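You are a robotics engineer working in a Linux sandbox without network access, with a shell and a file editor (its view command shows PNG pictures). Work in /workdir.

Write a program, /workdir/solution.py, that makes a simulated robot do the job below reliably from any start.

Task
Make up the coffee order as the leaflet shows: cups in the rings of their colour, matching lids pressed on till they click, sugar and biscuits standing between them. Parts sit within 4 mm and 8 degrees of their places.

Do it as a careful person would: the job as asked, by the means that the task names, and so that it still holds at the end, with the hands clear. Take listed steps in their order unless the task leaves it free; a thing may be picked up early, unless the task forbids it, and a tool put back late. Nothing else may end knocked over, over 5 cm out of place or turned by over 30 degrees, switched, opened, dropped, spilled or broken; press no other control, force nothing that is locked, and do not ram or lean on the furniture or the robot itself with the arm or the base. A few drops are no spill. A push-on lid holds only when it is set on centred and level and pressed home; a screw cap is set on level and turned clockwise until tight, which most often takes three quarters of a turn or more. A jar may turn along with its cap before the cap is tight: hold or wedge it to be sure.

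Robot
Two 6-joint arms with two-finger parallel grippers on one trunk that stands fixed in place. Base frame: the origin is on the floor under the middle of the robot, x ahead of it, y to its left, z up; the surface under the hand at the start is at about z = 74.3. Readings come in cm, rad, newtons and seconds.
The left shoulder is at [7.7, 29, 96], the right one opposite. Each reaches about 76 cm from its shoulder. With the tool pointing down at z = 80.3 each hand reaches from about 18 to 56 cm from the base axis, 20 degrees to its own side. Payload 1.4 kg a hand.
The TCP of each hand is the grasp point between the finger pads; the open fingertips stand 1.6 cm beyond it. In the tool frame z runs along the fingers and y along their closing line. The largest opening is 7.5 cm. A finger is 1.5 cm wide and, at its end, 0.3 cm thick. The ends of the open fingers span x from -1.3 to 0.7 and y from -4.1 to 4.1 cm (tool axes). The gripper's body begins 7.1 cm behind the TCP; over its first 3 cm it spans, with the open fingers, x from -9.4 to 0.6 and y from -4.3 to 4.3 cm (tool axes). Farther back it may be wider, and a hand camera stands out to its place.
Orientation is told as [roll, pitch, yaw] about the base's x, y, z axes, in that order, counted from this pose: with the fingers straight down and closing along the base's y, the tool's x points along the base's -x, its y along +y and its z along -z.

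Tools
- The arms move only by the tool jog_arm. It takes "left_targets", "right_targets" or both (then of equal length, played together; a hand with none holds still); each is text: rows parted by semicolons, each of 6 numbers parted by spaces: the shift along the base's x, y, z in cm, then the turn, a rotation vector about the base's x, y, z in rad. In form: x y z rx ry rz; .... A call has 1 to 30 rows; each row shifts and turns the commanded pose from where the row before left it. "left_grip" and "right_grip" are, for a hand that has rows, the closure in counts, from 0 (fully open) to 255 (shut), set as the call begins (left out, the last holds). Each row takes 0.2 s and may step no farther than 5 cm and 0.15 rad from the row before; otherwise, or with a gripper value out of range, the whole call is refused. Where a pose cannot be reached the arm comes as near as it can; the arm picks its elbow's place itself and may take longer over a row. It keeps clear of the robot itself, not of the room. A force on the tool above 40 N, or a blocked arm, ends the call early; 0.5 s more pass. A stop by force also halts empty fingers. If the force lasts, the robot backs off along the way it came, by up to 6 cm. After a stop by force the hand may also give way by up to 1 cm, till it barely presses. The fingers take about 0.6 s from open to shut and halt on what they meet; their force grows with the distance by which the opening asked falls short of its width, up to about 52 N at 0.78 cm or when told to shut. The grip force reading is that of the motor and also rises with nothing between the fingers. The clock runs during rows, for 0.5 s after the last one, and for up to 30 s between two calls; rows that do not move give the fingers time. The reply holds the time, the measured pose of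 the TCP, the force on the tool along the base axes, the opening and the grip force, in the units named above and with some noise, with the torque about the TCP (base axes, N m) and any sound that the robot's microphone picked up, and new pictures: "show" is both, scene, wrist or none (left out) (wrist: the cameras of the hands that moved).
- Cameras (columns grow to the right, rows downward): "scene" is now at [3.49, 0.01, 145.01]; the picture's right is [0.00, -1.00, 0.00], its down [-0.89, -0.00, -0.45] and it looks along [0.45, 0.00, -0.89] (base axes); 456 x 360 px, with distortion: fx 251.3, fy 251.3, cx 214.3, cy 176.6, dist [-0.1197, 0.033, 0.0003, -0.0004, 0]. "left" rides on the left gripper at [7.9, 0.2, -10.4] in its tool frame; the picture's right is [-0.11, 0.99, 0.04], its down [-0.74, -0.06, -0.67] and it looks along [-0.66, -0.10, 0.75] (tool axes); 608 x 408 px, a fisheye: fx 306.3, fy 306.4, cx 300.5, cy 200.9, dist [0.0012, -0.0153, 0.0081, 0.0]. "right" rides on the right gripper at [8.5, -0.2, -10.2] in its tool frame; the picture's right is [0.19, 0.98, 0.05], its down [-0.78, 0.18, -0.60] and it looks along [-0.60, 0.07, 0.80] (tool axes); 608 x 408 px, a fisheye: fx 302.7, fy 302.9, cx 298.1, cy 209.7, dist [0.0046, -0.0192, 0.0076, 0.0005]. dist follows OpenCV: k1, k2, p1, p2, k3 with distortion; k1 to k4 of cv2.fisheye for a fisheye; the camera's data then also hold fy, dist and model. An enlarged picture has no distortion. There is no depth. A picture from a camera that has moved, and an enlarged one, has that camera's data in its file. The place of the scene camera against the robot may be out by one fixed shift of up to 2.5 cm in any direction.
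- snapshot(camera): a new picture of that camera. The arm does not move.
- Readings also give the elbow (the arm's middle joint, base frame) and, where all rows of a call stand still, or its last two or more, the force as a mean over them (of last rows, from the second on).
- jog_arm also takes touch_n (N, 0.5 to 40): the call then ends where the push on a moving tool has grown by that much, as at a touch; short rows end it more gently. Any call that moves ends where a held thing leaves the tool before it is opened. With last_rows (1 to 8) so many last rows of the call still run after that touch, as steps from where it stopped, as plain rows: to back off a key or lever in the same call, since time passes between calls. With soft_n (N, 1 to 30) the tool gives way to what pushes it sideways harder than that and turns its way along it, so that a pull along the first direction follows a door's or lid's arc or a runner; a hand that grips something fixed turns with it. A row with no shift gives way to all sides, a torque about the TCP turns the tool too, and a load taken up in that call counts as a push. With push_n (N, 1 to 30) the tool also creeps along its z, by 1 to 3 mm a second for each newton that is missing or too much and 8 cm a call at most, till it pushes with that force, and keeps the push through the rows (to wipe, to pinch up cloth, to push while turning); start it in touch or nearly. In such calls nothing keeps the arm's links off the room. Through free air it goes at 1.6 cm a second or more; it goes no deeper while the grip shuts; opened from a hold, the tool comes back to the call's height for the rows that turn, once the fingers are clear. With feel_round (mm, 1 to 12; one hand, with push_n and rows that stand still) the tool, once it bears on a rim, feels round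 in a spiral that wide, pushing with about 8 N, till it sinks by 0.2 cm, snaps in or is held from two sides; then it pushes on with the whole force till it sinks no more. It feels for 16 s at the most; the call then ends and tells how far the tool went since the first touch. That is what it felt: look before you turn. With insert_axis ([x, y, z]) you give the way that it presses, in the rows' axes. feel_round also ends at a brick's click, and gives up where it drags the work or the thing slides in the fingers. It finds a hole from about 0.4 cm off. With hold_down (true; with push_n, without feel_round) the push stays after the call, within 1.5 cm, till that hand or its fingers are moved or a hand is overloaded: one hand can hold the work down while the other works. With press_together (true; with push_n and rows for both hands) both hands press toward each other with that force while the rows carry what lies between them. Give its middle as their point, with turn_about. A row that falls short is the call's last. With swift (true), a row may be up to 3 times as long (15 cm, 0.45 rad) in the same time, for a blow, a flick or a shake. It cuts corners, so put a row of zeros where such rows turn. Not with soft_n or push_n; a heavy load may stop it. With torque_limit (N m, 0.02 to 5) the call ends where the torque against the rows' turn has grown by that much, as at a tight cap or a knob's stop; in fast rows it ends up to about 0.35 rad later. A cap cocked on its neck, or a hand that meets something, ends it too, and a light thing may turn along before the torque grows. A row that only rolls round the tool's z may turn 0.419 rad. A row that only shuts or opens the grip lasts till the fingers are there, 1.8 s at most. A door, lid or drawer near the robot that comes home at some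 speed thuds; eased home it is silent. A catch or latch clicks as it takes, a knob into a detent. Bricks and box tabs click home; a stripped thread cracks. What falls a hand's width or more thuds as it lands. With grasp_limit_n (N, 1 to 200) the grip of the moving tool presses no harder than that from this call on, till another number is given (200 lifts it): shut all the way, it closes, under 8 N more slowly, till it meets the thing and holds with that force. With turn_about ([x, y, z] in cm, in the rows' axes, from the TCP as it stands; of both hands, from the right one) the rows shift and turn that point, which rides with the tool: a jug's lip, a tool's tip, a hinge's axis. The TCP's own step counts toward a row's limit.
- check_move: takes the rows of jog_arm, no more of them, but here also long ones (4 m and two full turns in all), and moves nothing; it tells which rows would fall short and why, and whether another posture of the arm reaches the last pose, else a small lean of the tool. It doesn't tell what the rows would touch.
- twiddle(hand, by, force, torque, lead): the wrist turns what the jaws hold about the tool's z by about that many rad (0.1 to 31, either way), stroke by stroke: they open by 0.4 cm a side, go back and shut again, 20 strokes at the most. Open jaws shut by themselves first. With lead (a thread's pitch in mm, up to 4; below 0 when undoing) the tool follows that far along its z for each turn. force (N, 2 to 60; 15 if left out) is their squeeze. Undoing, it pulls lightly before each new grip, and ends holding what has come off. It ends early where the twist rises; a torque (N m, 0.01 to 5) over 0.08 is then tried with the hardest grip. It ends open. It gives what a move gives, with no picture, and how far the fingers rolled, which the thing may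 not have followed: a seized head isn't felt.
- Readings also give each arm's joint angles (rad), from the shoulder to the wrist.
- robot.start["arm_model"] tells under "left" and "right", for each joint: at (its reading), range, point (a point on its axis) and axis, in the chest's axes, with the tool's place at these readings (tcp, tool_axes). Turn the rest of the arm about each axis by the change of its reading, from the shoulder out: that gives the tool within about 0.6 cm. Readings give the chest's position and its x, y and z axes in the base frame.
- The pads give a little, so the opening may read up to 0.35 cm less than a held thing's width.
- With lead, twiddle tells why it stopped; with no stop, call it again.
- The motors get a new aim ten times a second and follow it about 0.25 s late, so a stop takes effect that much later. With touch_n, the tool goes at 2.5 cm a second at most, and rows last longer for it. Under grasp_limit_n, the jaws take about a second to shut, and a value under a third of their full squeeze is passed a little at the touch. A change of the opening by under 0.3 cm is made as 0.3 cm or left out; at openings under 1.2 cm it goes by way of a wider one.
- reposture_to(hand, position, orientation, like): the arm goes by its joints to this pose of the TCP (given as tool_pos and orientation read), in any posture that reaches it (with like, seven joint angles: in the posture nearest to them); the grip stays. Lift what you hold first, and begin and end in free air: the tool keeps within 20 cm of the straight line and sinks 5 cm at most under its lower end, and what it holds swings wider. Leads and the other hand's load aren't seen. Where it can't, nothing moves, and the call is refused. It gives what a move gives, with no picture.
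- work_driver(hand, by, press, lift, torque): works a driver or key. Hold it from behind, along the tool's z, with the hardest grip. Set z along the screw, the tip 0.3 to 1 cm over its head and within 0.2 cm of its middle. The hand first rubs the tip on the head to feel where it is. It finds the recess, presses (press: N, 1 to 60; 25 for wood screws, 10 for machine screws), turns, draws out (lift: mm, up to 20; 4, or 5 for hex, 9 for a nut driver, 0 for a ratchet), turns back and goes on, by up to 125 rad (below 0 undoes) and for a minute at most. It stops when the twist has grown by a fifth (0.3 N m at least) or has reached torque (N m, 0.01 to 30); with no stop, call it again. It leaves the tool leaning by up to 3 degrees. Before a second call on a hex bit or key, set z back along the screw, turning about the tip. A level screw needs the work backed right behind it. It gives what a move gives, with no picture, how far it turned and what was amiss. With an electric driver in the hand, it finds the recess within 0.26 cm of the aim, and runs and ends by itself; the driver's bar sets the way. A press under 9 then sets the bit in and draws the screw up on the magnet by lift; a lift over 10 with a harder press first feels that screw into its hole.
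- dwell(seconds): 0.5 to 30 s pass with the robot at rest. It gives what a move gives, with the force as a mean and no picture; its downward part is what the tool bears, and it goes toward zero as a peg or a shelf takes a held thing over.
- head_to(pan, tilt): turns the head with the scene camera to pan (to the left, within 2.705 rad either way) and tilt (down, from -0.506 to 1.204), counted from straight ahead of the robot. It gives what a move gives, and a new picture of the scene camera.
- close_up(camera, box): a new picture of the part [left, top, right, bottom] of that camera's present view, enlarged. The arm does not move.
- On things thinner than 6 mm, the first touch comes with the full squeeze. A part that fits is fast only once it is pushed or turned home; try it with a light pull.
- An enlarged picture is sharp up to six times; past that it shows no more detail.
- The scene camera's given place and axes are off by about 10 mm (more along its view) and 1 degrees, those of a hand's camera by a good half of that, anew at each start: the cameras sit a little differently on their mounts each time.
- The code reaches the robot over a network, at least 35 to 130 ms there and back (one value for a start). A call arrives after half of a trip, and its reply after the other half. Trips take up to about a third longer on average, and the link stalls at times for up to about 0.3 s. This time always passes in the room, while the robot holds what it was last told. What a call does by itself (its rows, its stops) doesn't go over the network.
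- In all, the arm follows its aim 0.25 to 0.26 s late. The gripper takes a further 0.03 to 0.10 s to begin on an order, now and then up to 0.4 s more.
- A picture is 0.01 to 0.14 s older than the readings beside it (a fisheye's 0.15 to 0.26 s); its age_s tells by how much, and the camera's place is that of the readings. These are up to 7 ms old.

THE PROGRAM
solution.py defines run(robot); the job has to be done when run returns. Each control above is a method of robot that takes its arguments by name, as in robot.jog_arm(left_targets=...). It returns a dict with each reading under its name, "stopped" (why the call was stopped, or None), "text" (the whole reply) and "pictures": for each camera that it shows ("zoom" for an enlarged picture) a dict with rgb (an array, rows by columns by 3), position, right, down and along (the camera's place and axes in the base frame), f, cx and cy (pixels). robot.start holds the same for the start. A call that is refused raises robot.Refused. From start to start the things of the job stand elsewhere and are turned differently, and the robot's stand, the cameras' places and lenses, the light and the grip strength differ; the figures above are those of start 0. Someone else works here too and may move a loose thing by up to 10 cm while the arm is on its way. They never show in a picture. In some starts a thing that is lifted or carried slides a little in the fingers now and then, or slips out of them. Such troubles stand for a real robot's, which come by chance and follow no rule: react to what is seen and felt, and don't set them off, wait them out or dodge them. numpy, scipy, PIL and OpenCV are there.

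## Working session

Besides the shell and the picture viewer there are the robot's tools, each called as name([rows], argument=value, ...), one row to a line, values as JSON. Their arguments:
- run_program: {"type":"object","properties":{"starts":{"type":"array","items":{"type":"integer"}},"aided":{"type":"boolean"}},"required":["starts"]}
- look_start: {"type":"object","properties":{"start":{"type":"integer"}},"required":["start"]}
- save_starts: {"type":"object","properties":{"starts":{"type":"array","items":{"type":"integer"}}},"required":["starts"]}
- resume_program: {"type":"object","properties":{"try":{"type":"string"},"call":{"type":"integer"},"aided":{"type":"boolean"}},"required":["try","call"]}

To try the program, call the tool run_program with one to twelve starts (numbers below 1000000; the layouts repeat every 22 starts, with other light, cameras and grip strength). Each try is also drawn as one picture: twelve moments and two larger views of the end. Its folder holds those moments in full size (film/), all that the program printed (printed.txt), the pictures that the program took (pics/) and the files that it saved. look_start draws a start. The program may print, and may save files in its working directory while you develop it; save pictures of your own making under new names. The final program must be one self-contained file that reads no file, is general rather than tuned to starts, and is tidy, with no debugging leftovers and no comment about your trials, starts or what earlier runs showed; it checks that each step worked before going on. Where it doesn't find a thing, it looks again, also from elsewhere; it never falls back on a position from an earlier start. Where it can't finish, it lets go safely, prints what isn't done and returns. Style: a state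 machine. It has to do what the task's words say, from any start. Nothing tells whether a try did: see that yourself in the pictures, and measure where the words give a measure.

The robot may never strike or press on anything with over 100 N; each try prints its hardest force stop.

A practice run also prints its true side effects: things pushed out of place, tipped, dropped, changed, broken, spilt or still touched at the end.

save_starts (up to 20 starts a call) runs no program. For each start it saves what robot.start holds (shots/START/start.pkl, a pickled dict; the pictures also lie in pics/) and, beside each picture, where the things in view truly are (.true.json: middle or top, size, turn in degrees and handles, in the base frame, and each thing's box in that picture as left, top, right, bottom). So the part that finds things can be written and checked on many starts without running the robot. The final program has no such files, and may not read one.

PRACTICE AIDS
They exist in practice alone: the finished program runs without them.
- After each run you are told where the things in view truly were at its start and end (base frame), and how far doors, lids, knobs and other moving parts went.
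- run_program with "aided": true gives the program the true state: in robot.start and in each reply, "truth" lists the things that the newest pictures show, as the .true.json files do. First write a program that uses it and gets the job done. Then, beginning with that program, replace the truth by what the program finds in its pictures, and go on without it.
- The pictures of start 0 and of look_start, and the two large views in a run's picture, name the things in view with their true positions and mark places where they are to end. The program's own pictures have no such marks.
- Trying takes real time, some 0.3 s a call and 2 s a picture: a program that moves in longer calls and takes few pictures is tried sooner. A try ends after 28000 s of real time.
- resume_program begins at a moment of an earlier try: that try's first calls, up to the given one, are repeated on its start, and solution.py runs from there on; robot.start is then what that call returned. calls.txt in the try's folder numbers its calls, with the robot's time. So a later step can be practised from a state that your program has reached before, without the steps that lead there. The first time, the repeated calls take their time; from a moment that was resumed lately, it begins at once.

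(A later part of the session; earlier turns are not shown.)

```bash
cd /workdir && sed -n 345,611p parts/2_shapes.py; sed -n 1,60p parts/3_arm.py
```

```text
    best = (np.sqrt(peaks) * np.exp(-0.5 * (offsets / window) ** 2)).argmax(axis=1)
    at = np.arange(len(pixels)), best
    bend = np.minimum(before[at] - 2 * here[at] + after[at], -1e-6)
    return offsets[best] + np.clip(0.25 * (before[at] - after[at]) / bend, -0.5, 0.5), peaks[at] > 0


def pulls(view, thing, screens, window):
    """A row for each point of the outline: how a step of the thing moves it, how far off its edge
    lies, how far that was sought and whether it is real. The unit is what counts as a hit."""
    points, pixels, normals, tints = outline(view, thing, screens)
    if not len(points):
        return np.zeros((0, 9))
    per_cm = view.pixels_per_cm(thing.position)
    close = np.hypot(0.9, SHAPES[thing.name].looseness * per_cm)
    reach = np.full(len(points), max(window * per_cm, 2 * close))
    offsets, real = nearest_edges(view, pixels, normals, tints, reach[0])
    slopes = (view.project(points[:, None] + 0.01 * np.eye(3)) - pixels[:, None]) / 0.01
    pull = np.einsum("nak,nk->na", slopes, normals)
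    return np.c_[np.c_[pull, np.cross(points - thing.position, pull), offsets, reach] / close, real]


def fit(views, thing, doubt, screens=(), window=0.4):
    """The thing moved onto the edges of one or more views, as far as the doubt about it allows."""
    prior, firmness = thing.pose, inv(doubt)
    for share in (1, 0.7, 0.5, 0.35, 0.25, 0.2):
        rows = np.vstack([pulls(view, thing, screens, share * window) for view in np.ravel(views)])
        if len(rows) < 12:
            return replace(thing, match=0.0, seen=0)
        jacobian, (offsets, reach, real) = rows[:, :6], rows[:, 6:].T
        step, back = np.zeros(6), gap(prior, thing.pose)
        for spread in (reach, reach / 2, reach / 4, reach / 5):
            weights = real / (1 + ((offsets - jacobian @ step) / spread) ** 2)
            doubt = inv(jacobian.T @ (jacobian * weights[:, None]) + firmness)
            step = doubt @ (jacobian.T @ (weights * offsets) + firmness @ back)
        hits = real * (abs(offsets - jacobian @ step) < 1)
        thing = replace(thing, pose=nudged(thing.pose, step), match=hits.mean(), seen=hits.sum(),
                        doubt=doubt)
    return thing


def worth(found):
    return found.match * np.sqrt(found.seen)


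def best_match(fits):
    return max(fits, key=lambda found: found.match)


def peaks_of(scores, spots, apart):
    """The best score with its spot, and the best one that lies apart from that."""
    first = scores.argmax()
    second = np.where(norm(spots - spots[first], axis=1) < apart, -1, scores).argmax()
    return [(scores[i], spots[i]) for i in (first, second)]


def seek(views, thing, radius, doubt, screens=(), axes=np.eye(3), depths=(0,), angles=(0,)):
    """The best fit within the radius along two axes, at depths along and angles about the third."""
    spacing = max(0.12, radius / 16)
    span = np.arange(-radius, radius + spacing / 2, spacing)
    shifts = lattice(span, span, depths) @ axes.T
    starts = []
    for angle in angles:
        turned = replace(thing, pose=nudged(thing.pose, np.r_[0, 0, 0, angle * axes[:, 2]]))
        scores = sum(sweep(view, turned, shifts, 0.7 * spacing, screens)
                     for view in np.ravel(views))
        starts += [(score, shifted(turned.pose, shift))
                   for score, shift in peaks_of(scores, shifts, 3 * spacing)]
    starts.sort(key=lambda start: -start[0])
    fits = [fit(views, replace(thing, pose=pose), doubt, screens) for _, pose in starts[:3]]
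    return max(fits, key=worth)


def scan(view, thing, spots, turns, screens, count):
    """The best fits of the thing at the spots, in one of the turns, with their clearness."""
    spots = spots[view.shows(view.project(spots))]
    if not len(spots):
        return []
    tiles = (spots[:, :2] // 14) @ (1, 100)
    scores = np.zeros((len(turns), len(spots)))
    for (i, rotation), tile in itertools.product(enumerate(turns), np.unique(tiles)):
        near = spots[tiles == tile]
        sample = replace(thing, pose=frame(rotation, near.mean(axis=0)))
        scores[i, tiles == tile] = sweep(view, sample, near - sample.position, 0.35)
    found, angles = [], np.array([-10, 0, 10] if len(turns) > 1 else [0]) * DEG
    for _ in range(count):
        i, best = np.unravel_index(scores.argmax(), scores.shape)
        scores[:, norm(spots - spots[best], axis=1) < 3] = -1
        candidate = seek(view, replace(thing, pose=frame(turns[i], spots[best])), 0.8,
                         doubts(1, 0.05, 0, 15 * (len(turns) > 1)), screens, angles=angles)
        if candidate.seen > 12:
            found.append((clearness(view, candidate, screens), candidate))
    return found


def fit_loosely(views, thing, doubt, screens):
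    """A fit in views of which each may be out by a few mm."""
    thing = fit(views, thing, doubt, screens, window=0.6)
    for _ in range(2):
        each = [seek(view, thing, 0.36, doubts(0.2, 0.2), screens, view.pose[:3, :3])
                for view in views]
        agreed = [view.shifted(thing.position - seen.position) for view, seen in zip(views, each)]
        thing = fit(agreed, thing, doubt, screens, window=0.25)
    return thing


def attitudes(kind, tilts):
    """The axes of a part of this kind at these tilts, turned every way in steps of 15 degrees."""
    for tilt in np.multiply(tilts, DEG):
        count = 24 if kind == "biscuit" else max(1, round(24 * np.sin(tilt)))
        twists = (0, np.pi / 2) if kind == "biscuit" else (0,)
        for yaw, twist in itertools.product(np.arange(count) * 2 * np.pi / count, twists):
            yield Rotation.from_euler("ZYZ", (yaw, tilt, twist)).as_matrix()


def likeliest(views, choices, count):
    """Of things that each come with the spots where their middle may be, the best placed ones."""
    starts = []
    for thing, spots in choices:
        if len(spots):
            scores = sum(sweep(view, thing, spots - thing.middle(), 0.2) for view in views)
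            starts += [(score, thing.centred(spot, thing.pose[:3, :3]))
                       for score, spot in peaks_of(scores, spots, 0.8)]
    return [thing for _, thing in sorted(starts, key=lambda start: -start[0])[:count]]


def resting_fits(views, part, place, things):
    """Fits of the part within 3 cm of the place, at rest on the table or on top of a thing."""
    span = np.arange(-3, 3.1, 0.3)
    levels = [things[0].bottom()] + [thing.top() for thing in things if thing.distance(place) < 4]
    samples = [part.centred(place, axes) for axes in attitudes(part.kind, RESTING_TILTS[part.kind])]
    samples = [sample.moved(frame(position=(level - sample.bottom()) * UP))
               for sample in samples for level in np.unique(np.round(levels, 1))]
    choices = [(sample, sample.middle() + lattice(span, span, (0,))) for sample in samples]
    return [fit_loosely(views, start, doubts(0.5, 0.01, 0, 10), things)
            for start in likeliest(views, choices, 8)]


def leaning_fits(views, part, place, things, resting):
    """Fits of the part within 3 cm of the place, leaning on one of the things in any way. The
    best of these and of the resting fits are also tried end for end."""
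    table, span = things[0].bottom(), np.arange(-3, 3.1, 0.5)
    spots = (*place[:2], table) + lattice(span, span, np.arange(1, 12, 0.5))
    room = np.min([thing.distance(spots) for thing in things], axis=0)
    spots = spots[(room > -0.5) & (room < 4)]
    tilts = range(0, {"lid": 181, "stick": 91}.get(part.kind, 136), 15)
    samples = [part.centred(place, axes) for axes in attitudes(part.kind, tilts)]
    choices = [(sample, spots[spots[:, 2] - place[2] > table - sample.bottom() - 0.5])
               for sample in samples]
    fits = [fit_loosely(views, start, doubts(0.5, 0.5, 10, 10), things)
            for start in likeliest(views, choices, 14)]
    for found in sorted(fits, key=worth)[-3:] + sorted(resting, key=worth)[-1:]:
        near = found.middle() + 0.4 * lattice(span, span, span)
        fits += [fit_loosely(views, start, doubts(0.5, 0.5, 10, 10), things)
                 for start in likeliest(views, [(found.flipped(), near)], 2)]
    return [found for found in fits if found.bottom() > table - 0.5
            and min(thing.distance(found.corners()).min() for thing in things) < 0.6]


def locate(views, part, place, things):
    """The part as it has come to rest near the place, after a fall."""
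    def belief(found):
        sunk = -min(thing.distance(found.corners()).min() for thing in things)
        return worth(found) * (1.12 if found in resting else 1) * (1 - 0.15 * np.clip(sunk, 0, 1))

    def roundness_of_foot(stick):
        foot = replace(stick, name="held stick")
        return fit_loosely(views, foot, doubts(0.1, 0.01, 0, 1), things).match

    fallen = replace(part, name=f"fallen {part.name}")
    resting = resting_fits(views, fallen, place, things)
    best = max(resting + leaning_fits(views, fallen, place, things, resting), key=belief)
    if part.kind in SLIM and abs(best.pose[2, 2]) > 0.5:
        best = max(best, best.flipped(), key=lambda either: either.pose[2, 2])
    elif part.kind == "stick":
        best = max(best, best.flipped(), key=roundness_of_foot)
    return replace(best, name=part.name)


def clearness(view, thing, screens=()):
    """How sharply the outline stands out, from 0 to 1; each third of it has to show."""
    points, pixels, normals, tints = outline(view, thing, screens)
    inside, outside = view.sample(np.array([pixels - 1.5 * normals, pixels + 1.5 * normals]))
    strength = np.tanh(edge_strength((outside - inside)[:, None], tints)[:, 0] / 15)
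    thirds = [max(part.mean(), 0) for part in np.array_split(strength[points[:, 2].argsort()], 3)]
    share = len(points) / len(SHAPES[thing.name].outline(thing.local(view.pose[:3, 3])))
    return thing.match * np.sqrt(min(thirds) * np.mean(thirds) * share)


def looks_right(view, thing, screens=()):
    """Whether a cup or lid is as dark as its name says, and its top as plain as it should be."""
    points, pixels, normals, _ = outline(view, thing, screens)
    steps = normals * view.pixels_per_cm(thing.position)
    inside, outside = view.sample(np.array([pixels - 0.3 * steps, pixels + 1.2 * steps])).mean(2)
    shade = np.median(inside[points[:, 2] <= np.quantile(points[:, 2], 0.25)]) / np.median(outside)
    top, black = (CUP_HEIGHT - 0.5, 0.3) if thing.kind == "cup" else (LID_HEIGHT, 0.6)
    disc = thing.world(revolved([(0.6, top), (1.2, top), (1.8, top)], 12))
    for screen in screens:
        disc = disc[~screen.hides(view.pose[:3, 3], disc)]
    if len(disc) < 6 or (shade < black) != ("black" in thing.name):
        return False
    return np.ptp(np.quantile(view.sample(view.project(disc)[None]).mean(2), (0.1, 0.9))) < 50


def print_of(view, stick, screens):
    """The side of the stick that faces the camera, unrolled, as steps of brightness along it."""
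    eye, heights = view.pose[:3, 3], np.arange(0.8, 3.3, PRINT_SPACING)
    angles = bearing(stick.local(eye)) + np.arange(-60, 61, 4) * DEG
    z, angle, radius = lattice(heights, angles, (STICK_RADIUS,)).T
    points = stick.world(np.c_[radius * np.cos(angle), radius * np.sin(angle), z])
    red = view.sample(view.project(points)[None])[0, :, 0]
    red[np.any([screen.hides(eye, points) for screen in screens], axis=0)] = np.nan
    return np.nan_to_num(np.gradient(np.log(red + 20).reshape(len(heights), -1), axis=0))


def print_lag(before, after):
    """By how much the print has moved up the stick between two sets of unrolled pictures."""
    below, above = round(0.18 / PRINT_SPACING), round(0.45 / PRINT_SPACING)
    scores = sum(cv2.matchTemplate(new, old[below:-above, 3:-3], cv2.TM_CCORR).max(axis=1)
                 for old, new in zip(before, after))
    return (scores.argmax() - below) * PRINT_SPACING


def shade_and_warmth(rgb):
    rgb = rgb.astype(np.float32) + 12
    warmth = (rgb[..., 0] - rgb[..., 2]) / (rgb[..., 0] + rgb[..., 2])
    return np.dstack([np.sqrt(rgb.mean(axis=2) / 255), 1.2 * warmth])


def carrier_pattern(yaw, scale, cell):
    """How the empty carrier looks from above, with rows along x and columns along y."""
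    span = np.arange(-16, 16.01, cell) / scale
    u, v = np.meshgrid(span, span, indexing="ij")
    x, y = u * np.cos(yaw) + v * np.sin(yaw), abs(v * np.cos(yaw) - u * np.sin(yaw))
    from_ring = np.hypot(abs(x) - RING_AT[0], y - RING_AT[1])
    rgb = np.full(x.shape + (3,), 150)
    rgb[(abs(x) < CARRIER_HALF[0]) & (y < CARRIER_HALF[1])] = (200, 165, 105)
    rgb[(from_ring < RING_RADIUS) & (x > 0)] = 245
    rgb[(from_ring < RING_RADIUS) & (x < 0)] = 60
    rgb[from_ring < WELL_RADIUS] = (70, 50, 25)
    rgb[np.hypot(x, y - HOLE_AT) < HOLE_RADIUS] = (20, 12, 5)
    rgb[(abs(x) < SLOT_HALF[0]) & (abs(y - SLOT_AT) < SLOT_HALF[1])] = (20, 12, 5)
    return shade_and_warmth(rgb)


def find_carrier(view, guess, radius, yaws, screens=()):
    """The carrier within the radius of the guess, turned from it by about one of the yaws."""
    cell = 0.4
    top, eye = guess.world(CARRIER_TOP * UP), view.pose[:3, 3]
    span = np.arange(-radius - 16, radius + 16.01, cell)
    pixels = view.project(top + lattice(span, span, (0,)).reshape(len(span), -1, 3))
    plan = shade_and_warmth(view.sample(pixels))
    plan[~view.shows(pixels)] = plan.mean(axis=(0, 1))
    starts = []
    for yaw, zoom in itertools.product(yaw_of(guess.pose) + yaws, (0.88, 0.94, 1, 1.06, 1.13)):
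        pattern = carrier_pattern(yaw, zoom * guess.scale, cell)
        scores = cv2.matchTemplate(plan, pattern, cv2.TM_CCOEFF_NORMED)
        _, score, _, (column, row) = cv2.minMaxLoc(scores)
        middle = eye + (top + (row * cell - radius, column * cell - radius, 0) - eye) / zoom
        starts.append((score, upright(middle - guess.scale * CARRIER_TOP * UP, yaw)))
    starts.sort(key=lambda start: -start[0])
    fits = []
    for _, pose in starts[:4]:
        rough = fit(view, replace(guess, pose=pose), doubts(2, 2, 4, 4), screens, window=0.9)
        fits.append(fit(view, rough, doubts(2, 2, 4, 4), screens))
    return max(fits, key=lambda found: found.seen)


# ---------------------------------------------------------------- the robot

SHOULDER = np.array([6.0, 30.0, 96.0])
# From each joint to the next, and the axis of each joint, with the forearm level and ahead.
LINKS = np.array([(2, 0, 0), (0, 0, 26.4), (24.5, 0, 6), (7.4, 0, 0), (0, 0, 0), (16.63, 0, -4.4)])
AXES = np.eye(3)[[2, 1, 1, 1, 2, 0]]
TOOL_AHEAD = turn([0, np.pi / 2, 0])
ELBOW_LIMIT, WRIST_LIMITS = 1.48, np.array([1.536, 1.536, 2.059])
# Spread of an arm's errors: joint offsets, joint gains, sag, its base and its camera's turn.
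ARM_DOUBT = np.r_[np.array([1.5, 2.5, 2.5, 3, 2, 3]) * DEG, [0.015] * 6,
                  np.array([0.02, 0.02, 0.05]) * DEG, 1.5, 1.5, 0.8, DEG, DEG, [0.5 * DEG] * 4]
JOINT_STIFFNESS = 100 * np.array([80, 80, 80, 10, 10, 10])
# How far the command of a joint may lead it to either side before the joint follows.
JOINT_PLAY = 0.001 * np.array([4, 5, 3, 4.5, 3.5, 2.5])
HAND_CAMERA = np.array([9.2, 0.0, -11.0])
HEAD_DOUBT = np.array([1.6, 1.6, 2.0, DEG, DEG, DEG])


def counts(width):
    return int(round(255 * (1 - np.clip(width / OPENING, 0, 1))))


class Slipped(Exception):
    """The fingers have shut further than the part in them would let them."""


class Link:
    """The robot's controls, with its newest readings and a count of the snaps that it heard."""

    def __init__(self, robot):
        self.robot = robot
        self.readings = robot.start
        self.snaps = 0

    def call(self, control, **arguments):
        reply = getattr(self.robot, control)(**arguments)
        if "left_tool_pos" in reply:
            self.readings = reply
        self.snaps += any(sound in str(reply.get("heard")) for sound in ("snap", "click"))
        return reply

    def picture(self, camera, box=None):
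        if box is None:
            return View(self.call("snapshot", camera=camera)["pictures"][camera])
        return View(self.call("close_up", camera=camera, box=box)["pictures"]["zoom"])


class Head:
    """The scene camera."""

    def __init__(self, link):
        self.link = link
        self.doubt, self.errors = HEAD_DOUBT, np.zeros(6)
        self.lens = View(link.readings["pictures"]["scene"])

    def turn_to(self, pan, tilt):
        reply = self.link.call("head_to", pan=pan, tilt=tilt)
        self.lens = self.corrected(View(reply["pictures"]["scene"]))

    def camera_pose(self, told):
```

```bash
cd /workdir && cat parts/4_plan.py parts/5_scene.py
```

```text
# ---------------------------------------------------------------- planning

@dataclass(frozen=True)
class Handling:
    """How a kind of part is taken and put in; lengths are at scale 1."""
    play: float     # how much wider than the part the fingers open
    squeeze: float  # N
    sway: float     # degrees by which the part may tilt in the grip
    slide: float    # how far it may slide in the grip and still be held
    aim: float      # how nearly it has to be over its seat before it is lowered
    depth: float    # how far it sinks into its seat


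@dataclass(frozen=True)
class Hold:
    """Where the fingers can take a kind of part; lengths are at scale 1."""
    height: float            # of the fingertips over the part's foot
    width: float             # of the part between them
    bite: tuple              # the point of the tool through which the part's axis passes
    leans: range             # of the tool from that axis, in degrees
    turn: tuple = (0, 0, 0)  # of all this about the part's middle


WELL_DEPTH = CARRIER_TOP - CARRIER_FLOOR
HANDLING = {
    "cup": Handling(2.0, 12, 0.5, 2.4, 0.2, WELL_DEPTH),
    "lid": Handling(0.95, 12, 0.5, 1.2, 0.1, 0.45),
    "stick": Handling(1.5, 1, 4, 3.0, 0.05, WELL_DEPTH),
    "biscuit": Handling(1.5, 8, 2, 3.0, 0.1, WELL_DEPTH),
}
DEEP, SHALLOW = (-0.1, 0, 0.4), (0, 0, 1.35)
CROSSWISE, UPTURNED = (0, 0, np.pi / 2), (np.pi, 0, 0)
FROM_THE_END, FROM_ALL_ROUND = range(-30, 55, 6), range(-138, 139, 6)
# A part that stands is taken by the first hold; the others are for one that has fallen.
HOLDS = {
    "cup": [Hold(4.1, 6.03, DEEP, FROM_ALL_ROUND), Hold(4.1, 5.0, DEEP, FROM_THE_END, UPTURNED)],
    "lid": [Hold(LID_SHOULDER + 0.25, 2 * DOME_RADIUS, (0.25, 0, FINGERTIP), FROM_THE_END),
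            Hold(0.55, 2 * LID_RADIUS, (0, 0, 1.0), range(-60, 91, 6), UPTURNED)],
    "stick": [Hold(5.0, 2 * STICK_RADIUS, bite, FROM_ALL_ROUND) for bite in (DEEP, SHALLOW)],
    "biscuit": [Hold(4.1, 2 * BISCUIT_HALF[0], DEEP, FROM_ALL_ROUND, CROSSWISE),
                Hold(4.1, 2 * BISCUIT_HALF[0], SHALLOW, FROM_ALL_ROUND, CROSSWISE),
                Hold(1.5, 2 * BISCUIT_HALF[0], SHALLOW, FROM_ALL_ROUND, CROSSWISE),
                Hold(4.1, 2 * BISCUIT_HALF[1], SHALLOW, FROM_ALL_ROUND)],
}
LEANS = (20, 15, 25, 10, 30, 34, 38, 42, 46, 50, 54, 0, -6, -12, -18, -24, -29)
TRAVEL_HEIGHT = 9.4
HANDOVER = np.array([38.0, 0.0, 22.0])
HAND_POINTS = np.vstack([HAND_CAMERA + 1.2 * lattice((-1, 0, 1), (-1, 0, 1), (-1, 0, 1)),
                         lattice((1, 3, 5, 7), (-1, 1), (-11,)),
                         lattice((-9.4, -4.4, 0.6), (-6.5, -3, 0, 3, 6.5), (-6.5,))])
FINGER_ENDS = lattice(FINGER[0][1:3], (0,), (FINGERTIP,))


class Grip:
    """A hold on a part at one lean, with the tool's pose in the part's axes."""

    def __init__(self, part, hold, lean, merit):
        axes, middle = tool_axes(0, lean * DEG), part.scale * SHAPES[part.name].middle
        tips = np.r_[(axes @ hold.bite)[:2], (FINGER_ENDS @ axes[2]).min()]
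        from_middle = hold.height * part.scale * UP - tips - middle
        self.tool = frame(turn(hold.turn), middle) @ frame(axes, from_middle)
        self.merit = merit
        self.width = hold.width * part.scale
        self.opening = min(OPENING, self.width + HANDLING[part.kind].play)
        sides = np.array([1, -1])
        self.points = np.vstack([
            *(lattice(np.linspace(back, front, 4), sides * (self.opening / 2 + thickness), (z,))
              for z, back, front, thickness in FINGER), HAND_POINTS])

    def hand(self, tool):
        """Points of the open hand that need room; the fingertips need less of it below them."""
        return put(tool, self.points) + 0.4 * UP * (self.points[:, 2:] == FINGERTIP)


def grips_on(part):
    """The grips on the part as it is now, the best first."""
    if part.stands():
        choices, span = [(HOLDS[part.kind][0], lean) for lean in LEANS], 25
    else:
        choices, span = [(hold, lean) for hold in HOLDS[part.kind] for lean in hold.leans], 80
    grips = [Grip(part, hold, lean, 2 - abs(lean - LEANS[0]) / span) for hold, lean in choices]
    return sorted(grips, key=lambda grip: -grip.merit)


@dataclass(eq=False)
class Seat:
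    """Where a part belongs, and the part once it is there; both in the carrier's axes."""
    name: str
    at: np.ndarray
    under: "Seat" = None
    part: Thing = None

    @property
    def kind(self):
        return self.name.split()[-1]

    def is_ready(self):
        return not self.part and (not self.under or self.under.part)

    def pose(self, carrier):
        """Where the part's foot has to go. A lid goes where its cup really stands."""
        place = self.at * carrier.scale
        if self.under and self.under.part:
            place = np.r_[self.under.part.world(CUP_HEIGHT * UP)[:2], place[2]]
        return carrier.pose @ frame(position=place)


def seats_of_the_order():
    """All seats, in the order of the leaflet's steps."""
    sides, to_lid = (1, -1), (CUP_HEIGHT - HANDLING["lid"].depth) * UP
    cups = [Seat(f"{colour} cup", np.r_[np.multiply(RING_AT, (end, side)), CARRIER_FLOOR])
            for side in sides for end, colour in ((1, "white"), (-1, "black"))]
    lids = [Seat(cup.name.replace("cup", "lid"), cup.at + to_lid, cup) for cup in cups]
    return cups + lids + [Seat(name, np.array([0, side * y, CARRIER_FLOOR]))
                          for name, y in (("sugar stick", HOLE_AT), ("biscuit", SLOT_AT))
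                          for side in sides]


@dataclass
class Plan:
    """An arm takes the part with the tool at grasp and leaves it at goal with the tool at release.

    A plan works if its merit is above 0. With no seat, the goal is a spot on the table, or one
    in the air where the other hand takes the part over.
    """
    merit: float = -np.inf
    arm: Arm = None
    part: Thing = None
    grip: Grip = None
    grasp: np.ndarray = None
    goal: np.ndarray = None
    release: np.ndarray = None
    seat: Seat = None
    hands_over: bool = False

    def under_plate(self):
        """How far the part has to come ahead before it can be lifted past the robot's plate."""
        return max(0.0, PLATE_EDGE + 1 - self.part.corners()[:, 0].min())

    def way_up(self):
        """From where the fingers come to the part."""
        return UP if self.part.stands() and not self.under_plate() else -self.grasp[:3, 2]


def best_of(plans):
    return max(plans, key=lambda plan: plan.merit, default=Plan())


class Planner:
    """Chooses the arm, the grip and the stances of the hand among the things as they stand."""

    def __init__(self, arms, carrier, things):
        self.arms, self.carrier, self.things = arms, carrier, things
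        self.table = carrier.position[2]

    def raised(self, tool, hang):
        """The tool's pose once what hangs so far below it is up at the height of travel."""
        height = self.table + TRAVEL_HEIGHT * self.carrier.scale + hang
        return shifted(tool, max(0.0, height - tool[2, 3]) * UP)

    def onward(self, part, stop, goals):
        """The best move of the part once it has been taken to the stop."""
        there = replace(part, pose=stop)
        return self.with_swap(part, there).move(there, goals)

    def with_swap(self, old, new):
        return Planner(self.arms, self.carrier,
                       [new if thing is old else thing for thing in self.things])

    def stance(self, plan, pose, least):
        """The merit, if over the least, and the tool's pose of the best turn of the plan's grip
        about the part when that is at this pose."""
        arm, grip, foot = plan.arm, plan.grip, pose[:3, 3]
        across = bearing(foot - arm.shoulder) + 90 * DEG
        obstacles = [thing for thing in self.things if thing is not plan.part
                     and norm((thing.position - foot)[:2]) > 1 and thing.distance(foot) < 20]
        twists = ((0, np.pi) if plan.part.kind == "biscuit"
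                  else bearing(pose[2]) + np.arange(0, 360, 12) * DEG)
        tools = [pose @ upright((0, 0, 0), twist) @ grip.tool for twist in twists]
        strains = [0.5 * abs(wrapped(bearing(tool[:, 1]) - across)) + 0.5 * abs(tool[2, 1])
                   for tool in tools]
        best = (-np.inf, None)
        for i in np.argsort(strains):
            tool, hand, bar = tools[i], grip.hand(tools[i]), max(least, best[0])
            merit = min(2 - strains[i], arm.trust(tool), 3 * (hand[:, 2].min() - self.table - 0.3))
            for place in (self.raised(tool, norm(grip.tool[:3, 3])), tool):
                if merit > bar:
                    merit = min(merit, arm.slack(place) - 0.4)
            for thing in obstacles:
                if merit > bar and thing.top() > hand[:, 2].min() - 1.2:
                    merit = min(merit, 1.5 * (thing.distance(hand).min() - 0.3))
            if merit > bar:
                best = (merit, tool)
        return min(plan.merit, best[0]), best[1]

    def deliver(self, plan, goals, least=-1.0):
        """The plan completed by the best of the goals, if that has more than the least merit."""
        best = Plan()
        for goal in goals:
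            if plan.merit > max(least, best.merit):
                merit, release = self.stance(plan, goal, max(least, best.merit))
                best = best_of([best, replace(plan, merit=merit, goal=goal, release=release)])
        return best

    def move(self, part, goals, arms=None):
        """The best way to take the part to one of the goals."""
        best = Plan(-1.0)
        for grip, arm in itertools.product(grips_on(part), arms or self.arms):
            if grip.merit > best.merit:
                plan = Plan(grip.merit, arm, part, grip)
                plan.merit, plan.grasp = self.stance(plan, part.pose, best.merit)
                best = best_of([best, self.deliver(plan, goals, best.merit)])
        return best

    def rests(self, part, axes=np.eye(3)):
        """Poses of the part with these axes, turned every way, on free spots of the table."""
        nearest = min(thing.position[0] for thing in self.things if thing.kind != "plate")
        spots = lattice(np.arange(np.clip(nearest, 30, 44), 50, 5), np.arange(-30, 31, 5),
                        (self.table,))
        for thing in self.things:
            if thing is not part:
                spots = spots[thing.distance(spots + UP) > 5.5]
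        sample = part.centred(np.zeros(3), axes)
        count = 8 if not sample.stands() else 4 if part.kind == "biscuit" else 1
        return [upright(spot - sample.bottom() * UP, 45 * DEG * i) @ sample.pose
                for spot in spots for i in range(count)]

    def way_out(self, plan):
        """The plan changed so that the part is stood on the table, or else left where it was."""
        plan = replace(plan, seat=None, hands_over=False)
        return best_of([replace(plan, merit=0, goal=plan.part.pose, release=plan.grasp),
                        self.deliver(replace(plan, merit=2), self.rests(plan.part))])

    def relay(self, part, stops, goals_from):
        """The best move to one of the stops from which the part can go on to a goal."""
        return self.move(part, [stop for stop in stops
                                if self.onward(part, stop, goals_from(stop)).merit > 0.5])

    def stand_up(self, part):
        """The first of the moves that stand a fallen part on the table."""
        plan, tilt = self.move(part, self.rests(part)), tilt_of(part.pose)
        if plan.merit > 0.2:
            return plan
        if part.kind == "lid" or tilt > 120 * DEG:
            poses = [frame(turn([arm.side * 90 * DEG, 0, 0]), HANDOVER + self.table * UP)
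                     for arm in self.arms]
            offer = best_of(self.move(part, [pose], [arm]) for pose, arm in zip(poses, self.arms))
            return best_of([plan, replace(offer, hands_over=True)])
        hinge = unit(np.cross(UP, part.pose[:3, 2]))
        lying = turn((RESTING_TILTS[part.kind][1] * DEG - tilt) * hinge) @ part.pose[:3, :3]
        return best_of([plan, self.relay(part, self.rests(part, lying), lambda stop: [
            upright((*stop[:2, 3], self.table), yaw * DEG) for yaw in (0, 90)])])

    def first_move(self, parts, seats):
        """The move of one of these like parts that also leaves a good move for the other."""
        if not parts[0].stands():
            return self.stand_up(parts[0])
        ranked, goals = [], [seat.pose(self.carrier) for seat in seats]
        for part, (seat, goal) in itertools.product(parts, zip(seats, goals)):
            plan = replace(self.move(part, [goal]), seat=seat)
            later = [self.with_swap(part, replace(part, pose=goal)).move(other, [place]).merit
                     for other, place in itertools.product(parts, goals)
                     if plan.merit > 0 and other is not part and place is not goal]
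            merits = np.minimum([plan.merit, *later], 1.0)
            rank = merits.min() + 0.1 * (plan.merit + merits[1:].sum())
            ranked.append((plan.merit > 0, rank, plan))
        plan = max(ranked, key=lambda entry: entry[:2])[2]
        if plan.merit > (0 if parts[0].kind in SLIM else 0.3):
            return plan
        relays = [self.relay(part, self.rests(part), lambda _: goals) for part in parts]
        return best_of([plan, *relays])


# ---------------------------------------------------------------- what is where

CARRIER_BOX = lattice((-15, 15), (-15, 15), (0, 8))
NEARBY = 0.3 * lattice(range(-2, 3), range(-2, 3), (0,))
YAWS = [turn(yaw * DEG * UP) for yaw in range(0, 180, 10)]
GOOD_MATCH, FAIR_MATCH = 0.7, 0.45
CADDY_CANDIDATES = 8


def named(items, name):
    return [item for item in items if item.name == name]


class Scene:
    """The carrier with its seats, and the loose things round it."""

    def __init__(self, carrier):
        self.carrier = carrier
        self.table = carrier.position[2]
        self.seats = seats_of_the_order()
        self.fixtures = [Thing("plate", np.eye(4))]
        self.loose = []
        self.strays = []     # loose parts that have fallen, and that a survey wouldn't find
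        self.mistaken = []   # parts that weren't there when a hand came for them
        self.overviews = []
        self.outset = None   # the first overviews, and the loose things that were found in them

    def seated(self, carrier):
        return [seat.part.moved(carrier.pose) for seat in self.seats if seat.part]

    def things(self):
        return [self.carrier] + self.seated(self.carrier) + self.loose + self.fixtures

    def missing(self, name):
        empty = sum(not seat.part for seat in named(self.seats, name))
        return (CADDY_CANDIDATES if name == "caddy" else empty) - len(named(self.loose, name))

    def forget(self, part):
        self.loose = [thing for thing in self.loose if thing is not part]
        self.strays = [thing for thing in self.strays if thing is not part]

    def find_leaflet(self, view):
        """Find the leaflet, so that no hand meets it and its drawings aren't taken for parts."""
        behind = upright(self.carrier.position + (22, 0, 0))
        found = best_match(seek(view, Thing("leaflet", behind, scale), 20, doubts(2, 0, 0, 4),
                                angles=np.arange(-18, 19, 3) * DEG)
                           for scale in np.arange(0.92, 1.1, 0.02))
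        if found.match > GOOD_MATCH:
            self.fixtures.append(found)

    def see_carrier(self, camera, doubt, screens=()):
        """The carrier as the camera sees it; it is sought farther off if it has been moved."""
        view = camera.look(self.carrier.position + CARRIER_BOX)
        near = seek(view, self.carrier, 1.5, doubt, [*screens, *self.seated(self.carrier)])
        if near.match > GOOD_MATCH:
            return near
        view = camera.look(self.carrier.position + 1.7 * CARRIER_BOX)
        far = seek(view, self.carrier, 12, doubt, [*screens, *self.seated(self.carrier)],
                   angles=np.arange(-48, 49, 4) * DEG)
        far = fit(view, far, doubt, [*screens, *self.seated(far)], window=0.9)
        return far if far.match > near.match + 0.1 else near

    def move_carrier(self, found):
        if found.match > FAIR_MATCH:
            pose = upright((*found.position[:2], self.table), yaw_of(found.pose))
            self.carrier = replace(self.carrier, pose=pose)

    def look_over(self, head):
        """Find the carrier, and take enlarged pictures of the two halves of the table."""
        self.move_carrier(self.see_carrier(head, doubts(1, 0, 0, 5)))
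        heights = (self.table, self.table + 5)
        self.overviews = [head.look(lattice((18, 72), (-4 * side, 51 * side), heights))
                          for side in (1, -1)]

    def place_at(self, view, pixel):
        """Where the line of sight through the pixel first comes near the table or a thing."""
        line = view.pose[:3, 3] + np.outer(np.arange(40, 130, 0.5), view.ray(pixel))
        room = [line[:, 2] - self.table - 1] + [thing.distance(line) for thing in self.things()]
        return line[np.argmax(np.min(room, axis=0) < 0.7)]

    def changes(self, before, known):
        """Where the overviews differ from those before, apart from the known things: the area
        and the place of each patch, with the picture of the difference."""
        for old, new in zip(before, self.overviews):
            change = new.minus(old)
            mask = (norm(change.rgb, axis=2) > 30).astype(np.uint8)
            for thing in known:
                pixels = new.project(thing.corners()).astype(np.int32)
                cv2.fillConvexPoly(mask, cv2.convexHull(pixels), 0)
            mask = cv2.morphologyEx(mask, cv2.MORPH_OPEN, np.ones((3, 3)))
            mask = cv2.morphologyEx(mask, cv2.MORPH_CLOSE, np.ones((9, 9)))
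            for left, top, width, height, area in cv2.connectedComponentsWithStats(mask)[2][1:]:
                place = self.place_at(new, (left + width / 2, top + height / 2))
                yield area / new.pixels_per_cm(place) ** 2, place, change

    def add_stray(self, found):
        """Take the fit for a fallen part if it is clear and of no known thing; tells if so."""
        apart = min(norm(thing.middle() - found.middle()) for thing in self.things())
        if found.match < (0.75 if found.kind == "stick" else 0.6) or apart < 1.2:
            return False
        self.strays.append(found)
        self.loose.append(found)
        return True

    def shows_seated(self, views, seat):
        """Whether one of the views shows the seat's part in its place."""
        part = seat.part.moved(self.carrier.pose)
        screens = [self.carrier] + [other.part.moved(self.carrier.pose) for other in self.seats
                                    if other.part and other is not seat]
        return any(fit(view, part, doubts(0.15, 0.1, 1), screens).match > 0.3 for view in views)

    def free_spots(self, nearest, farthest):
        spots = lattice(np.arange(nearest, farthest, 0.5), np.arange(-56, 56, 0.5), (self.table,))
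        for thing in self.things():
            reach = norm(thing.corners() - thing.position, axis=1).max() + 2
            near = norm(spots - thing.position, axis=1) < reach
            near[near] = thing.distance(spots[near] + 0.3 * UP) < 1.5
            spots = spots[~near]
        return spots

    def gather(self, views, name, spots, turns, least):
        """Add the clearest things of this name at the spots, as many as are missing."""
        sample, screens, found = Thing(name, np.eye(4), self.carrier.scale), self.things(), []
        for view in views if self.missing(name) else ():
            for score, thing in scan(view, sample, spots, turns, screens, self.missing(name) + 3):
                score *= 0.5 ** sum(other.name == name and norm(other.position - thing.position) < 2
                                    for other in self.mistaken)
                if score > least and (thing.kind not in ("cup", "lid")
                                      or looks_right(view, thing, screens)):
                    found.append((score, thing))
        for _, thing in sorted(found, key=lambda entry: -entry[0]):
            apart = 3 if thing.kind in SLIM else 5
            if self.missing(name) and all(norm(other.position - thing.position) > apart
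                                          for other in self.loose if other.kind == thing.kind):
                self.loose.append(thing)

    def find_caddies(self, views):
        """Find the caddies and what stands in them. A strip of brown floor can look like a caddy,
        so of all that do, those two are kept in which most parts stand."""
        self.gather(views, "caddy", self.free_spots(18, 76), YAWS, 0.15)
        caddies = named(self.loose, "caddy")
        pockets = np.vstack([(x, 0, CADDY_FLOOR) + NEARBY for x in (POCKET_AT, -POCKET_AT)])
        for name in ("biscuit", "sugar stick") if caddies else ():
            self.gather(views, name, np.vstack([caddy.world(pockets) for caddy in caddies]),
                        [caddy.pose[:3, :3] for caddy in caddies], 0.25)
        stock = Counter()
        for caddy, part in itertools.product(caddies, self.loose):
            if part.kind in SLIM and part not in self.strays and caddy.distance(part.position) < 0:
                part.pose = frame(caddy.pose[:3, :3], part.position)
                stock[caddy] += 1
        for caddy in sorted(caddies, key=lambda each: -stock[each])[2:]:
            self.forget(caddy)

    def take_stock(self, views, nearest, farthest):
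        """Find the caddies with their parts, and the cups and lids that stand so far ahead."""
        self.find_caddies(views)
        for name, least in (("black cup", 0.35), ("black lid", 0.45), ("white cup", 0.35),
                            ("white lid", 0.45)):
            self.gather(views, name, self.free_spots(nearest, farthest), [np.eye(3)], least)
```

```bash
cd /workdir && sed -n 1,330p parts/6_job.py
```

```text
# ---------------------------------------------------------------- the job

TABLE_GUESS = 74.0
# Where a hand looks at the carrier from: its offset from it, on its own side, lean and swerve.
LOOKOUTS = [((-14, 12, 23), 10, 0), ((-8, 30, 17), 20, 17), ((6, 30, 17), 25, 0),
            ((2, 16, 15), 25, 17), ((-8, 7, 14), 25, -17), ((-12, -4, 15), 25, 0),
            ((-6, 5, 21), 5, 17)]
# Where a hand searches the table from: its place on its own side, its heading and its lean.
SEARCH_POSTS = [(26, 34, 24, 0.5, 0), (32, 26, 24, 0.0, 0), (26, 26, 18, 0.0, -24),
                (28, 16, 24, -0.5, 0)]
# Where a hand watches a seat from while the other fills it: its offset, on its own side.
WATCH_POSTS = np.array([(-5.5, 19, 26), (-13, 15, 26), (3, 19.5, 26)])
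# Where a part that caught on the rim of its seat is aimed next, in the tool's heading.
PECKS = 0.2 * np.array([(0, 0, 0), (0, 0, 0), (1, 0, 0), (-1, 0, 0), (0, 1, 0), (0, -1, 0)])
AIM_HEIGHTS = np.array([5.6, 3.4, 2.1, 1.5, 0.9, 0.3])
MOST_OFF, MOST_TILT = 0.4, 8 * DEG
MOST_LAG = 0.065
MOST_ATTEMPTS = 12
LID_FORCE = 31


class State(Enum):
    CALIBRATE = auto()
    SURVEY = auto()
    SEARCH = auto()
    COMB = auto()
    CHOOSE = auto()
    APPROACH = auto()
    GRASP = auto()
    CARRY = auto()
    MEASURE = auto()
    AIM = auto()
    THREAD = auto()
    INSERT = auto()
    RELEASE = auto()
    CHECK = auto()
    HAND_OVER = auto()
    PUT_BACK = auto()
    BACK_OFF = auto()
    TRACE = auto()
    REVIEW = auto()
    FINISH = auto()
    DONE = auto()


HOLDING = (State.CARRY, State.MEASURE, State.AIM, State.THREAD, State.INSERT, State.HAND_OVER)
AT_WORK = (State.APPROACH, State.GRASP, *HOLDING, State.RELEASE, State.CHECK)
SEARCHING = (State.SEARCH, State.COMB, State.TRACE)


class Job:
    """The state machine: each state has a method of its name, which gives the next state."""

    def __init__(self, robot):
        self.link = Link(robot)
        self.head = Head(self.link)
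        self.arms = [Arm(self.link, name) for name in ("left", "right")]
        self.scene = None
        self.plan = None
        self.offer = None           # the plan of a hand that holds the part out to the other
        self.gripped = None         # the part as the fingers took it, in the tool's axes
        self.held = None            # the same as it was last seen
        self.watcher_offset = None  # from the frame of the watching hand to that of the other
        self.attempts = Counter()   # by the name of the part
        self.visits = Counter()     # of each state since the plan was made

    def run(self):
        state = State.CALIBRATE
        while state is not State.DONE:
            self.visits[state] += 1
            try:
                state = getattr(self, state.name.lower())()
            except Slipped:
                state = State.BACK_OFF
            except (self.link.robot.Refused, ValueError, cv2.error) as trouble:
                print(f"{state.name} could not go on: {trouble}")
                state = self.after_trouble(state)
        seats = self.scene.seats if self.scene else seats_of_the_order()
        undone = [seat.name for seat in seats if not seat.part]
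        print("Not done: " + ", ".join(undone) if undone else "The order is made up.")

    def after_trouble(self, state):
        """The state that follows a refused call or a picture that can't be measured."""
        if state in HOLDING and (self.plan.seat or self.plan.hands_over):
            return State.PUT_BACK
        if state in AT_WORK:
            return State.BACK_OFF
        if state in SEARCHING:
            return State.SURVEY
        return State.DONE if state is State.FINISH else State.FINISH

    # helpers

    def planner(self):
        return Planner(self.arms, self.scene.carrier, self.scene.things())

    def screens(self):
        others = [thing for thing in self.scene.things() if thing is not self.plan.part]
        return self.hands() + others

    def hands(self):
        return [part for arm in self.arms for part in arm.parts()]

    def park(self):
        self.watcher_offset = None
        for arm in self.arms:
            arm.park()

    def sight_carrier(self, arm, calibration):
        """Look at the carrier from each lookout; tells from how many it was found."""
        count = 0
        for offset, lean, swerve in LOOKOUTS:
            middle = calibration.carrier.position
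            place = middle + np.multiply(offset, (1, arm.side, 1))
            arm.face(place, bearing(middle - place) + arm.side * swerve * DEG, lean)
            if arm.fingertips_match < 0.85:
                arm.find_fingertips()
            view = arm.look()
            found = find_carrier(view, calibration.carrier, 7, np.array([-5, 0, 5]) * DEG,
                                 arm.parts())
            if found.match > 0.55:
                calibration.add(arm, view, found)
                calibration.solve()
                count += 1
        arm.park()
        return count

    def look_round(self, place):
        """Enlarged pictures of the place from the head, and from two sides with the nearer hand."""
        arm, box = self.arms[int(place[1] < 0)], place + lattice((-6, 6), (-6, 6), (-3, 5))
        views = [self.head.look(box)]
        for swerve in (-0.8, 0.8):
            arm.face(place, bearing(place - arm.shoulder) + swerve, 10, point=(-3, 0, 17))
            views.append(arm.look(box))
        arm.park()
        return views

    def follow(self, part, changes, lost_at):
        """Look for a fallen part where the table has changed, first near where it was lost."""
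        changes = sorted(changes, key=lambda c: (5 + norm(c[1][:2] - lost_at)) / min(c[0], 8))
        leads = [(place, [change]) for area, place, change in changes if area > 1]
        for place, views in leads[:3] + [(np.r_[lost_at, self.scene.table + 3], [])]:
            views += self.look_round(place)
            if self.scene.add_stray(locate(views, part, place, self.scene.things())):
                break

    def open_seats(self):
        """The seats of the leaflet's first step that is neither done nor given up."""
        seats = [seat for seat in self.scene.seats
                 if seat.is_ready() and self.attempts[seat.name] < MOST_ATTEMPTS]
        return [seat for seat in seats if seat.kind == seats[0].kind]

    def see_held(self):
        """The part as it hangs in the fingers; it may have slid along their faces. A stick's
        sides fit at any height, so its foot is also sought lower down."""
        views, screens, tool = self.look_at(self.hanging()), self.screens(), self.plan.arm.pose()
        part, handling = self.gripped.moved(tool), HANDLING[self.held.kind]
        yaw = part.kind == "biscuit"
        doubt, faces = doubts(0.3, 0.2, handling.sway, yaw), tool[:3, [2, 0, 1]]
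        found = best_match(fit(views, each, doubt, screens) for each in (part, part.from_near()))
        slid = seek(views, part, handling.slide, doubts(0.3, 0.3, 4, yaw), screens, faces,
                    depths=(-0.15, 0, 0.15), angles=np.arange(-24, 25, 4) * DEG)
        if slid.match > found.match + 0.08 and slid.seen > found.seen:
            found = slid
        found = best_match([found, fit(views, self.hanging(), doubt, screens, window=0.12)])
        sags = np.arange(0, 1.7, 0.4) if part.kind == "stick" else ()
        lower = [found.moved(frame(position=-sag * found.pose[:3, 2])) for sag in sags]
        return best_match([found] + [fit(views, each, doubt, screens) for each in lower])

    def shut(self, width):
        """Shut the fingers on the part, but no further than to the width."""
        arm, kind = self.plan.arm, self.held.kind
        arm.grip(width, grasp_limit_n=HANDLING[kind].squeeze)
        arm.least_width = 0.1 if kind == "stick" else 0.6 * self.plan.grip.width

    def grip_feels_right(self):
        width, felt = self.plan.grip.width, self.plan.arm.width()
        return (0.1 if self.plan.part.kind == "stick" else width - 0.45) < felt < width + 0.45

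    def if_held(self, found, state):
        """Take over how the part was found in the fingers; gives the state if it's well held.
        For a stick that isn't seen the fingers feel, by shutting all the way."""
        if found.match > (FAIR_MATCH if self.grip_feels_right() else GOOD_MATCH):
            self.held = found.moved(inv(self.plan.arm.pose()))
        elif self.held.kind == "stick":
            self.shut(0)
        elif not self.grip_feels_right() and self.plan.seat:
            return State.PUT_BACK
        return state

    def see_loose(self, part):
        """The part under the open hand. Its height at rest is known better than it is seen."""
        arm, screens = self.plan.arm, self.screens()
        if not part.stands() and part.kind not in SLIM:
            view = arm.look_at(part, 2.0)
            return seek(view, part, 2.0, doubts(0.7, 0.7, 2, 2), screens, view.pose[:3, :3])
        part = part.moved(frame(position=(self.plan.part.position - part.position) * UP))
        yaw = 10 * (part.kind == "biscuit" or not part.stands())
        return seek(arm.look_at(part, 1.5), part, 1.5, doubts(1, 0.06, 0, yaw), screens)

    def watcher(self):
        return next(arm for arm in self.arms if arm is not self.plan.arm)

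    def look_at(self, part):
        """Enlarged pictures of the part from the hand at work and, if it watches, the other."""
        views = [self.plan.arm.look_at(part, 2.0)]
        if self.watcher_offset is not None:
            views.append(self.watcher().look_at(part, 2.5))
            views[1].pose = self.watcher_offset @ views[1].pose
        return views

    def hanging(self):
        return self.held.moved(self.plan.arm.pose())

    def watch_post(self):
        """The post from which the other hand sees most of the seat's mouth, across the view of
        the hand at work."""
        plan, watcher = self.plan, self.watcher()
        mouth = put(plan.goal, revolved([(1, self.rim()), (1, self.rim() + 1.5)], 12))
        ahead = unit((plan.goal[:3, 3] - put(plan.release, HAND_CAMERA)) * (1, 1, 0))

        def merit(post):
            eye = put(post, HAND_CAMERA)
            hidden = sum(part.hides(eye, mouth).mean()
                         for part in self.scene.seated(self.scene.carrier))
            across = norm(np.cross(ahead, unit((plan.goal[:3, 3] - eye) * (1, 1, 0))))
            return min(across, 0.8) - 2 * hidden

        place = (*plan.goal[:2, 3], self.scene.table)
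        return max((watcher.stance(place + offset, bearing(-offset), 30)
                    for offset in WATCH_POSTS * (1, watcher.side, 1)), key=merit)

    def look_by_seat(self, part, carrier):
        """Pictures of the part that are set right by the carrier's marks next to it, with the
        things that hide it in them."""
        views, screens = self.look_at(part), self.hands() + self.scene.seated(carrier)
        for view in views:
            seen = fit(view, carrier, doubts(0.3, 0), screens + [part], window=0.5)
            view.pose = shifted(view.pose, carrier.position - seen.position)
        return views, screens + [carrier]

    def see_by_seat(self, part, carrier, doubt):
        views, screens = self.look_by_seat(part, carrier)
        return fit(views, part, doubt, screens, window=0.5)

    def see_at_hole(self, carrier):
        """The held stick as seen, the level way from its foot to its hole, and its print."""
        views, screens = self.look_by_seat(self.hanging(), carrier)
        stick = fit(views, self.hanging(), doubts(0.15, 0, 2), screens, window=0.5)
        foot = fit(views, replace(stick, name="foot of a stick"), doubts(0.15, 0.05, 5), screens)
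        way = self.plan.goal[:3, 3] - foot.world(max(0.2, -self.over_rim()) * UP)
        return stick, way * (1, 1, 0), [print_of(view, stick, screens) for view in views]

    def see_seat(self, carrier):
        """Find the goal anew from the carrier in the hand's picture; gives the carrier as seen."""
        if self.plan.seat:
            arm = self.plan.arm
            view = arm.look()
            screens = arm.parts() + [self.hanging()] + self.scene.seated(carrier)
            known = self.scene.carrier
            level = replace(known, pose=frame(known.pose[:3, :3], carrier.position))
            found = fit(view, level, doubts(0.4, 0.3, 0.5, 0.7), screens, window=0.7)
            carrier = found if found.match > FAIR_MATCH else carrier
            self.plan.goal = self.plan.seat.pose(carrier)
        return carrier

    def tool_goal(self, height):
        """The tool's pose that holds the part as it is to stand, at this height over its goal."""
        goal = self.plan.goal
        twist = yaw_of(inv(goal) @ self.plan.release @ self.held.pose)
        if self.held.kind == "biscuit":
            twist -= wrapped(twist, np.pi)
        return shifted(goal @ upright((0, 0, 0), twist), height * UP) @ inv(self.held.pose)

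    def peck(self, state):
        """How far beside its seat the part is aimed, after so many visits of the state."""
        return turn(bearing(self.plan.release[:3, 2]) * UP) @ PECKS[self.visits[state] % len(PECKS)]

    def foot(self):
        return put(self.plan.arm.pose(), self.held.position)

    def rim(self):
        """The height of the seat's rim over the goal."""
        return HANDLING[self.held.kind].depth * self.held.scale if self.plan.seat else 0.0

    def over_rim(self):
        return self.foot()[2] - self.plan.goal[2, 3] - self.rim()

    def lift(self):
        """Take the held part straight up to the height of travel."""
        arm = self.plan.arm
        for _ in range(3):
            goal = self.planner().raised(arm.pose(), norm(self.held.position))
            if goal[2, 3] > arm.pose()[2, 3] + 0.5:
                arm.edge_to(goal)

    def balk(self):
        """The hand doesn't get to the part in this stance; another is to be tried."""
        self.plan.arm.balks.append(self.plan.grasp)
        return State.BACK_OFF

    def withdraw(self):
        arm = self.plan.arm
        arm.edge_by(max(0, self.scene.table + 14 - arm.pose()[2, 3]) * UP)

    # the states

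    def calibrate(self):
        """Learn the errors of the arms and the cameras from many looks at the carrier."""
        self.park()
        self.head.turn_to(0.0, 1.05 - 0.05 * self.visits[State.CALIBRATE])
        guess = Thing("carrier", upright((42, 0, TABLE_GUESS)))
        found = find_carrier(self.head.lens, guess, 24, np.arange(0, 360, 6) * DEG)
        view = self.head.look(found.position + CARRIER_BOX)
        found = fit(view, found, doubts(2, 2, 4, 4))
        if found.match > FAIR_MATCH:
            eye = view.pose[:3, 3]
            scale = (eye[2] - TABLE_GUESS) / (eye[2] - found.position[2])
            pose = upright(eye + scale * (found.position - eye), yaw_of(found.pose))
            calibration = Calibration(Thing("carrier", pose, scale))
            calibration.add(self.head, view, found)
            sightings = min([self.sight_carrier(arm, calibration) for arm in self.arms])
            if sightings >= 4 and calibration.solve() < 4 * self.visits[State.CALIBRATE]:
                self.scene = Scene(calibration.carrier)
                self.scene.find_leaflet(self.head.look())
                return State.SURVEY
        for owner in [self.head] + self.arms:
            owner.errors = np.zeros_like(owner.errors)
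        return State.CALIBRATE if self.visits[State.CALIBRATE] < 3 else State.FINISH
```

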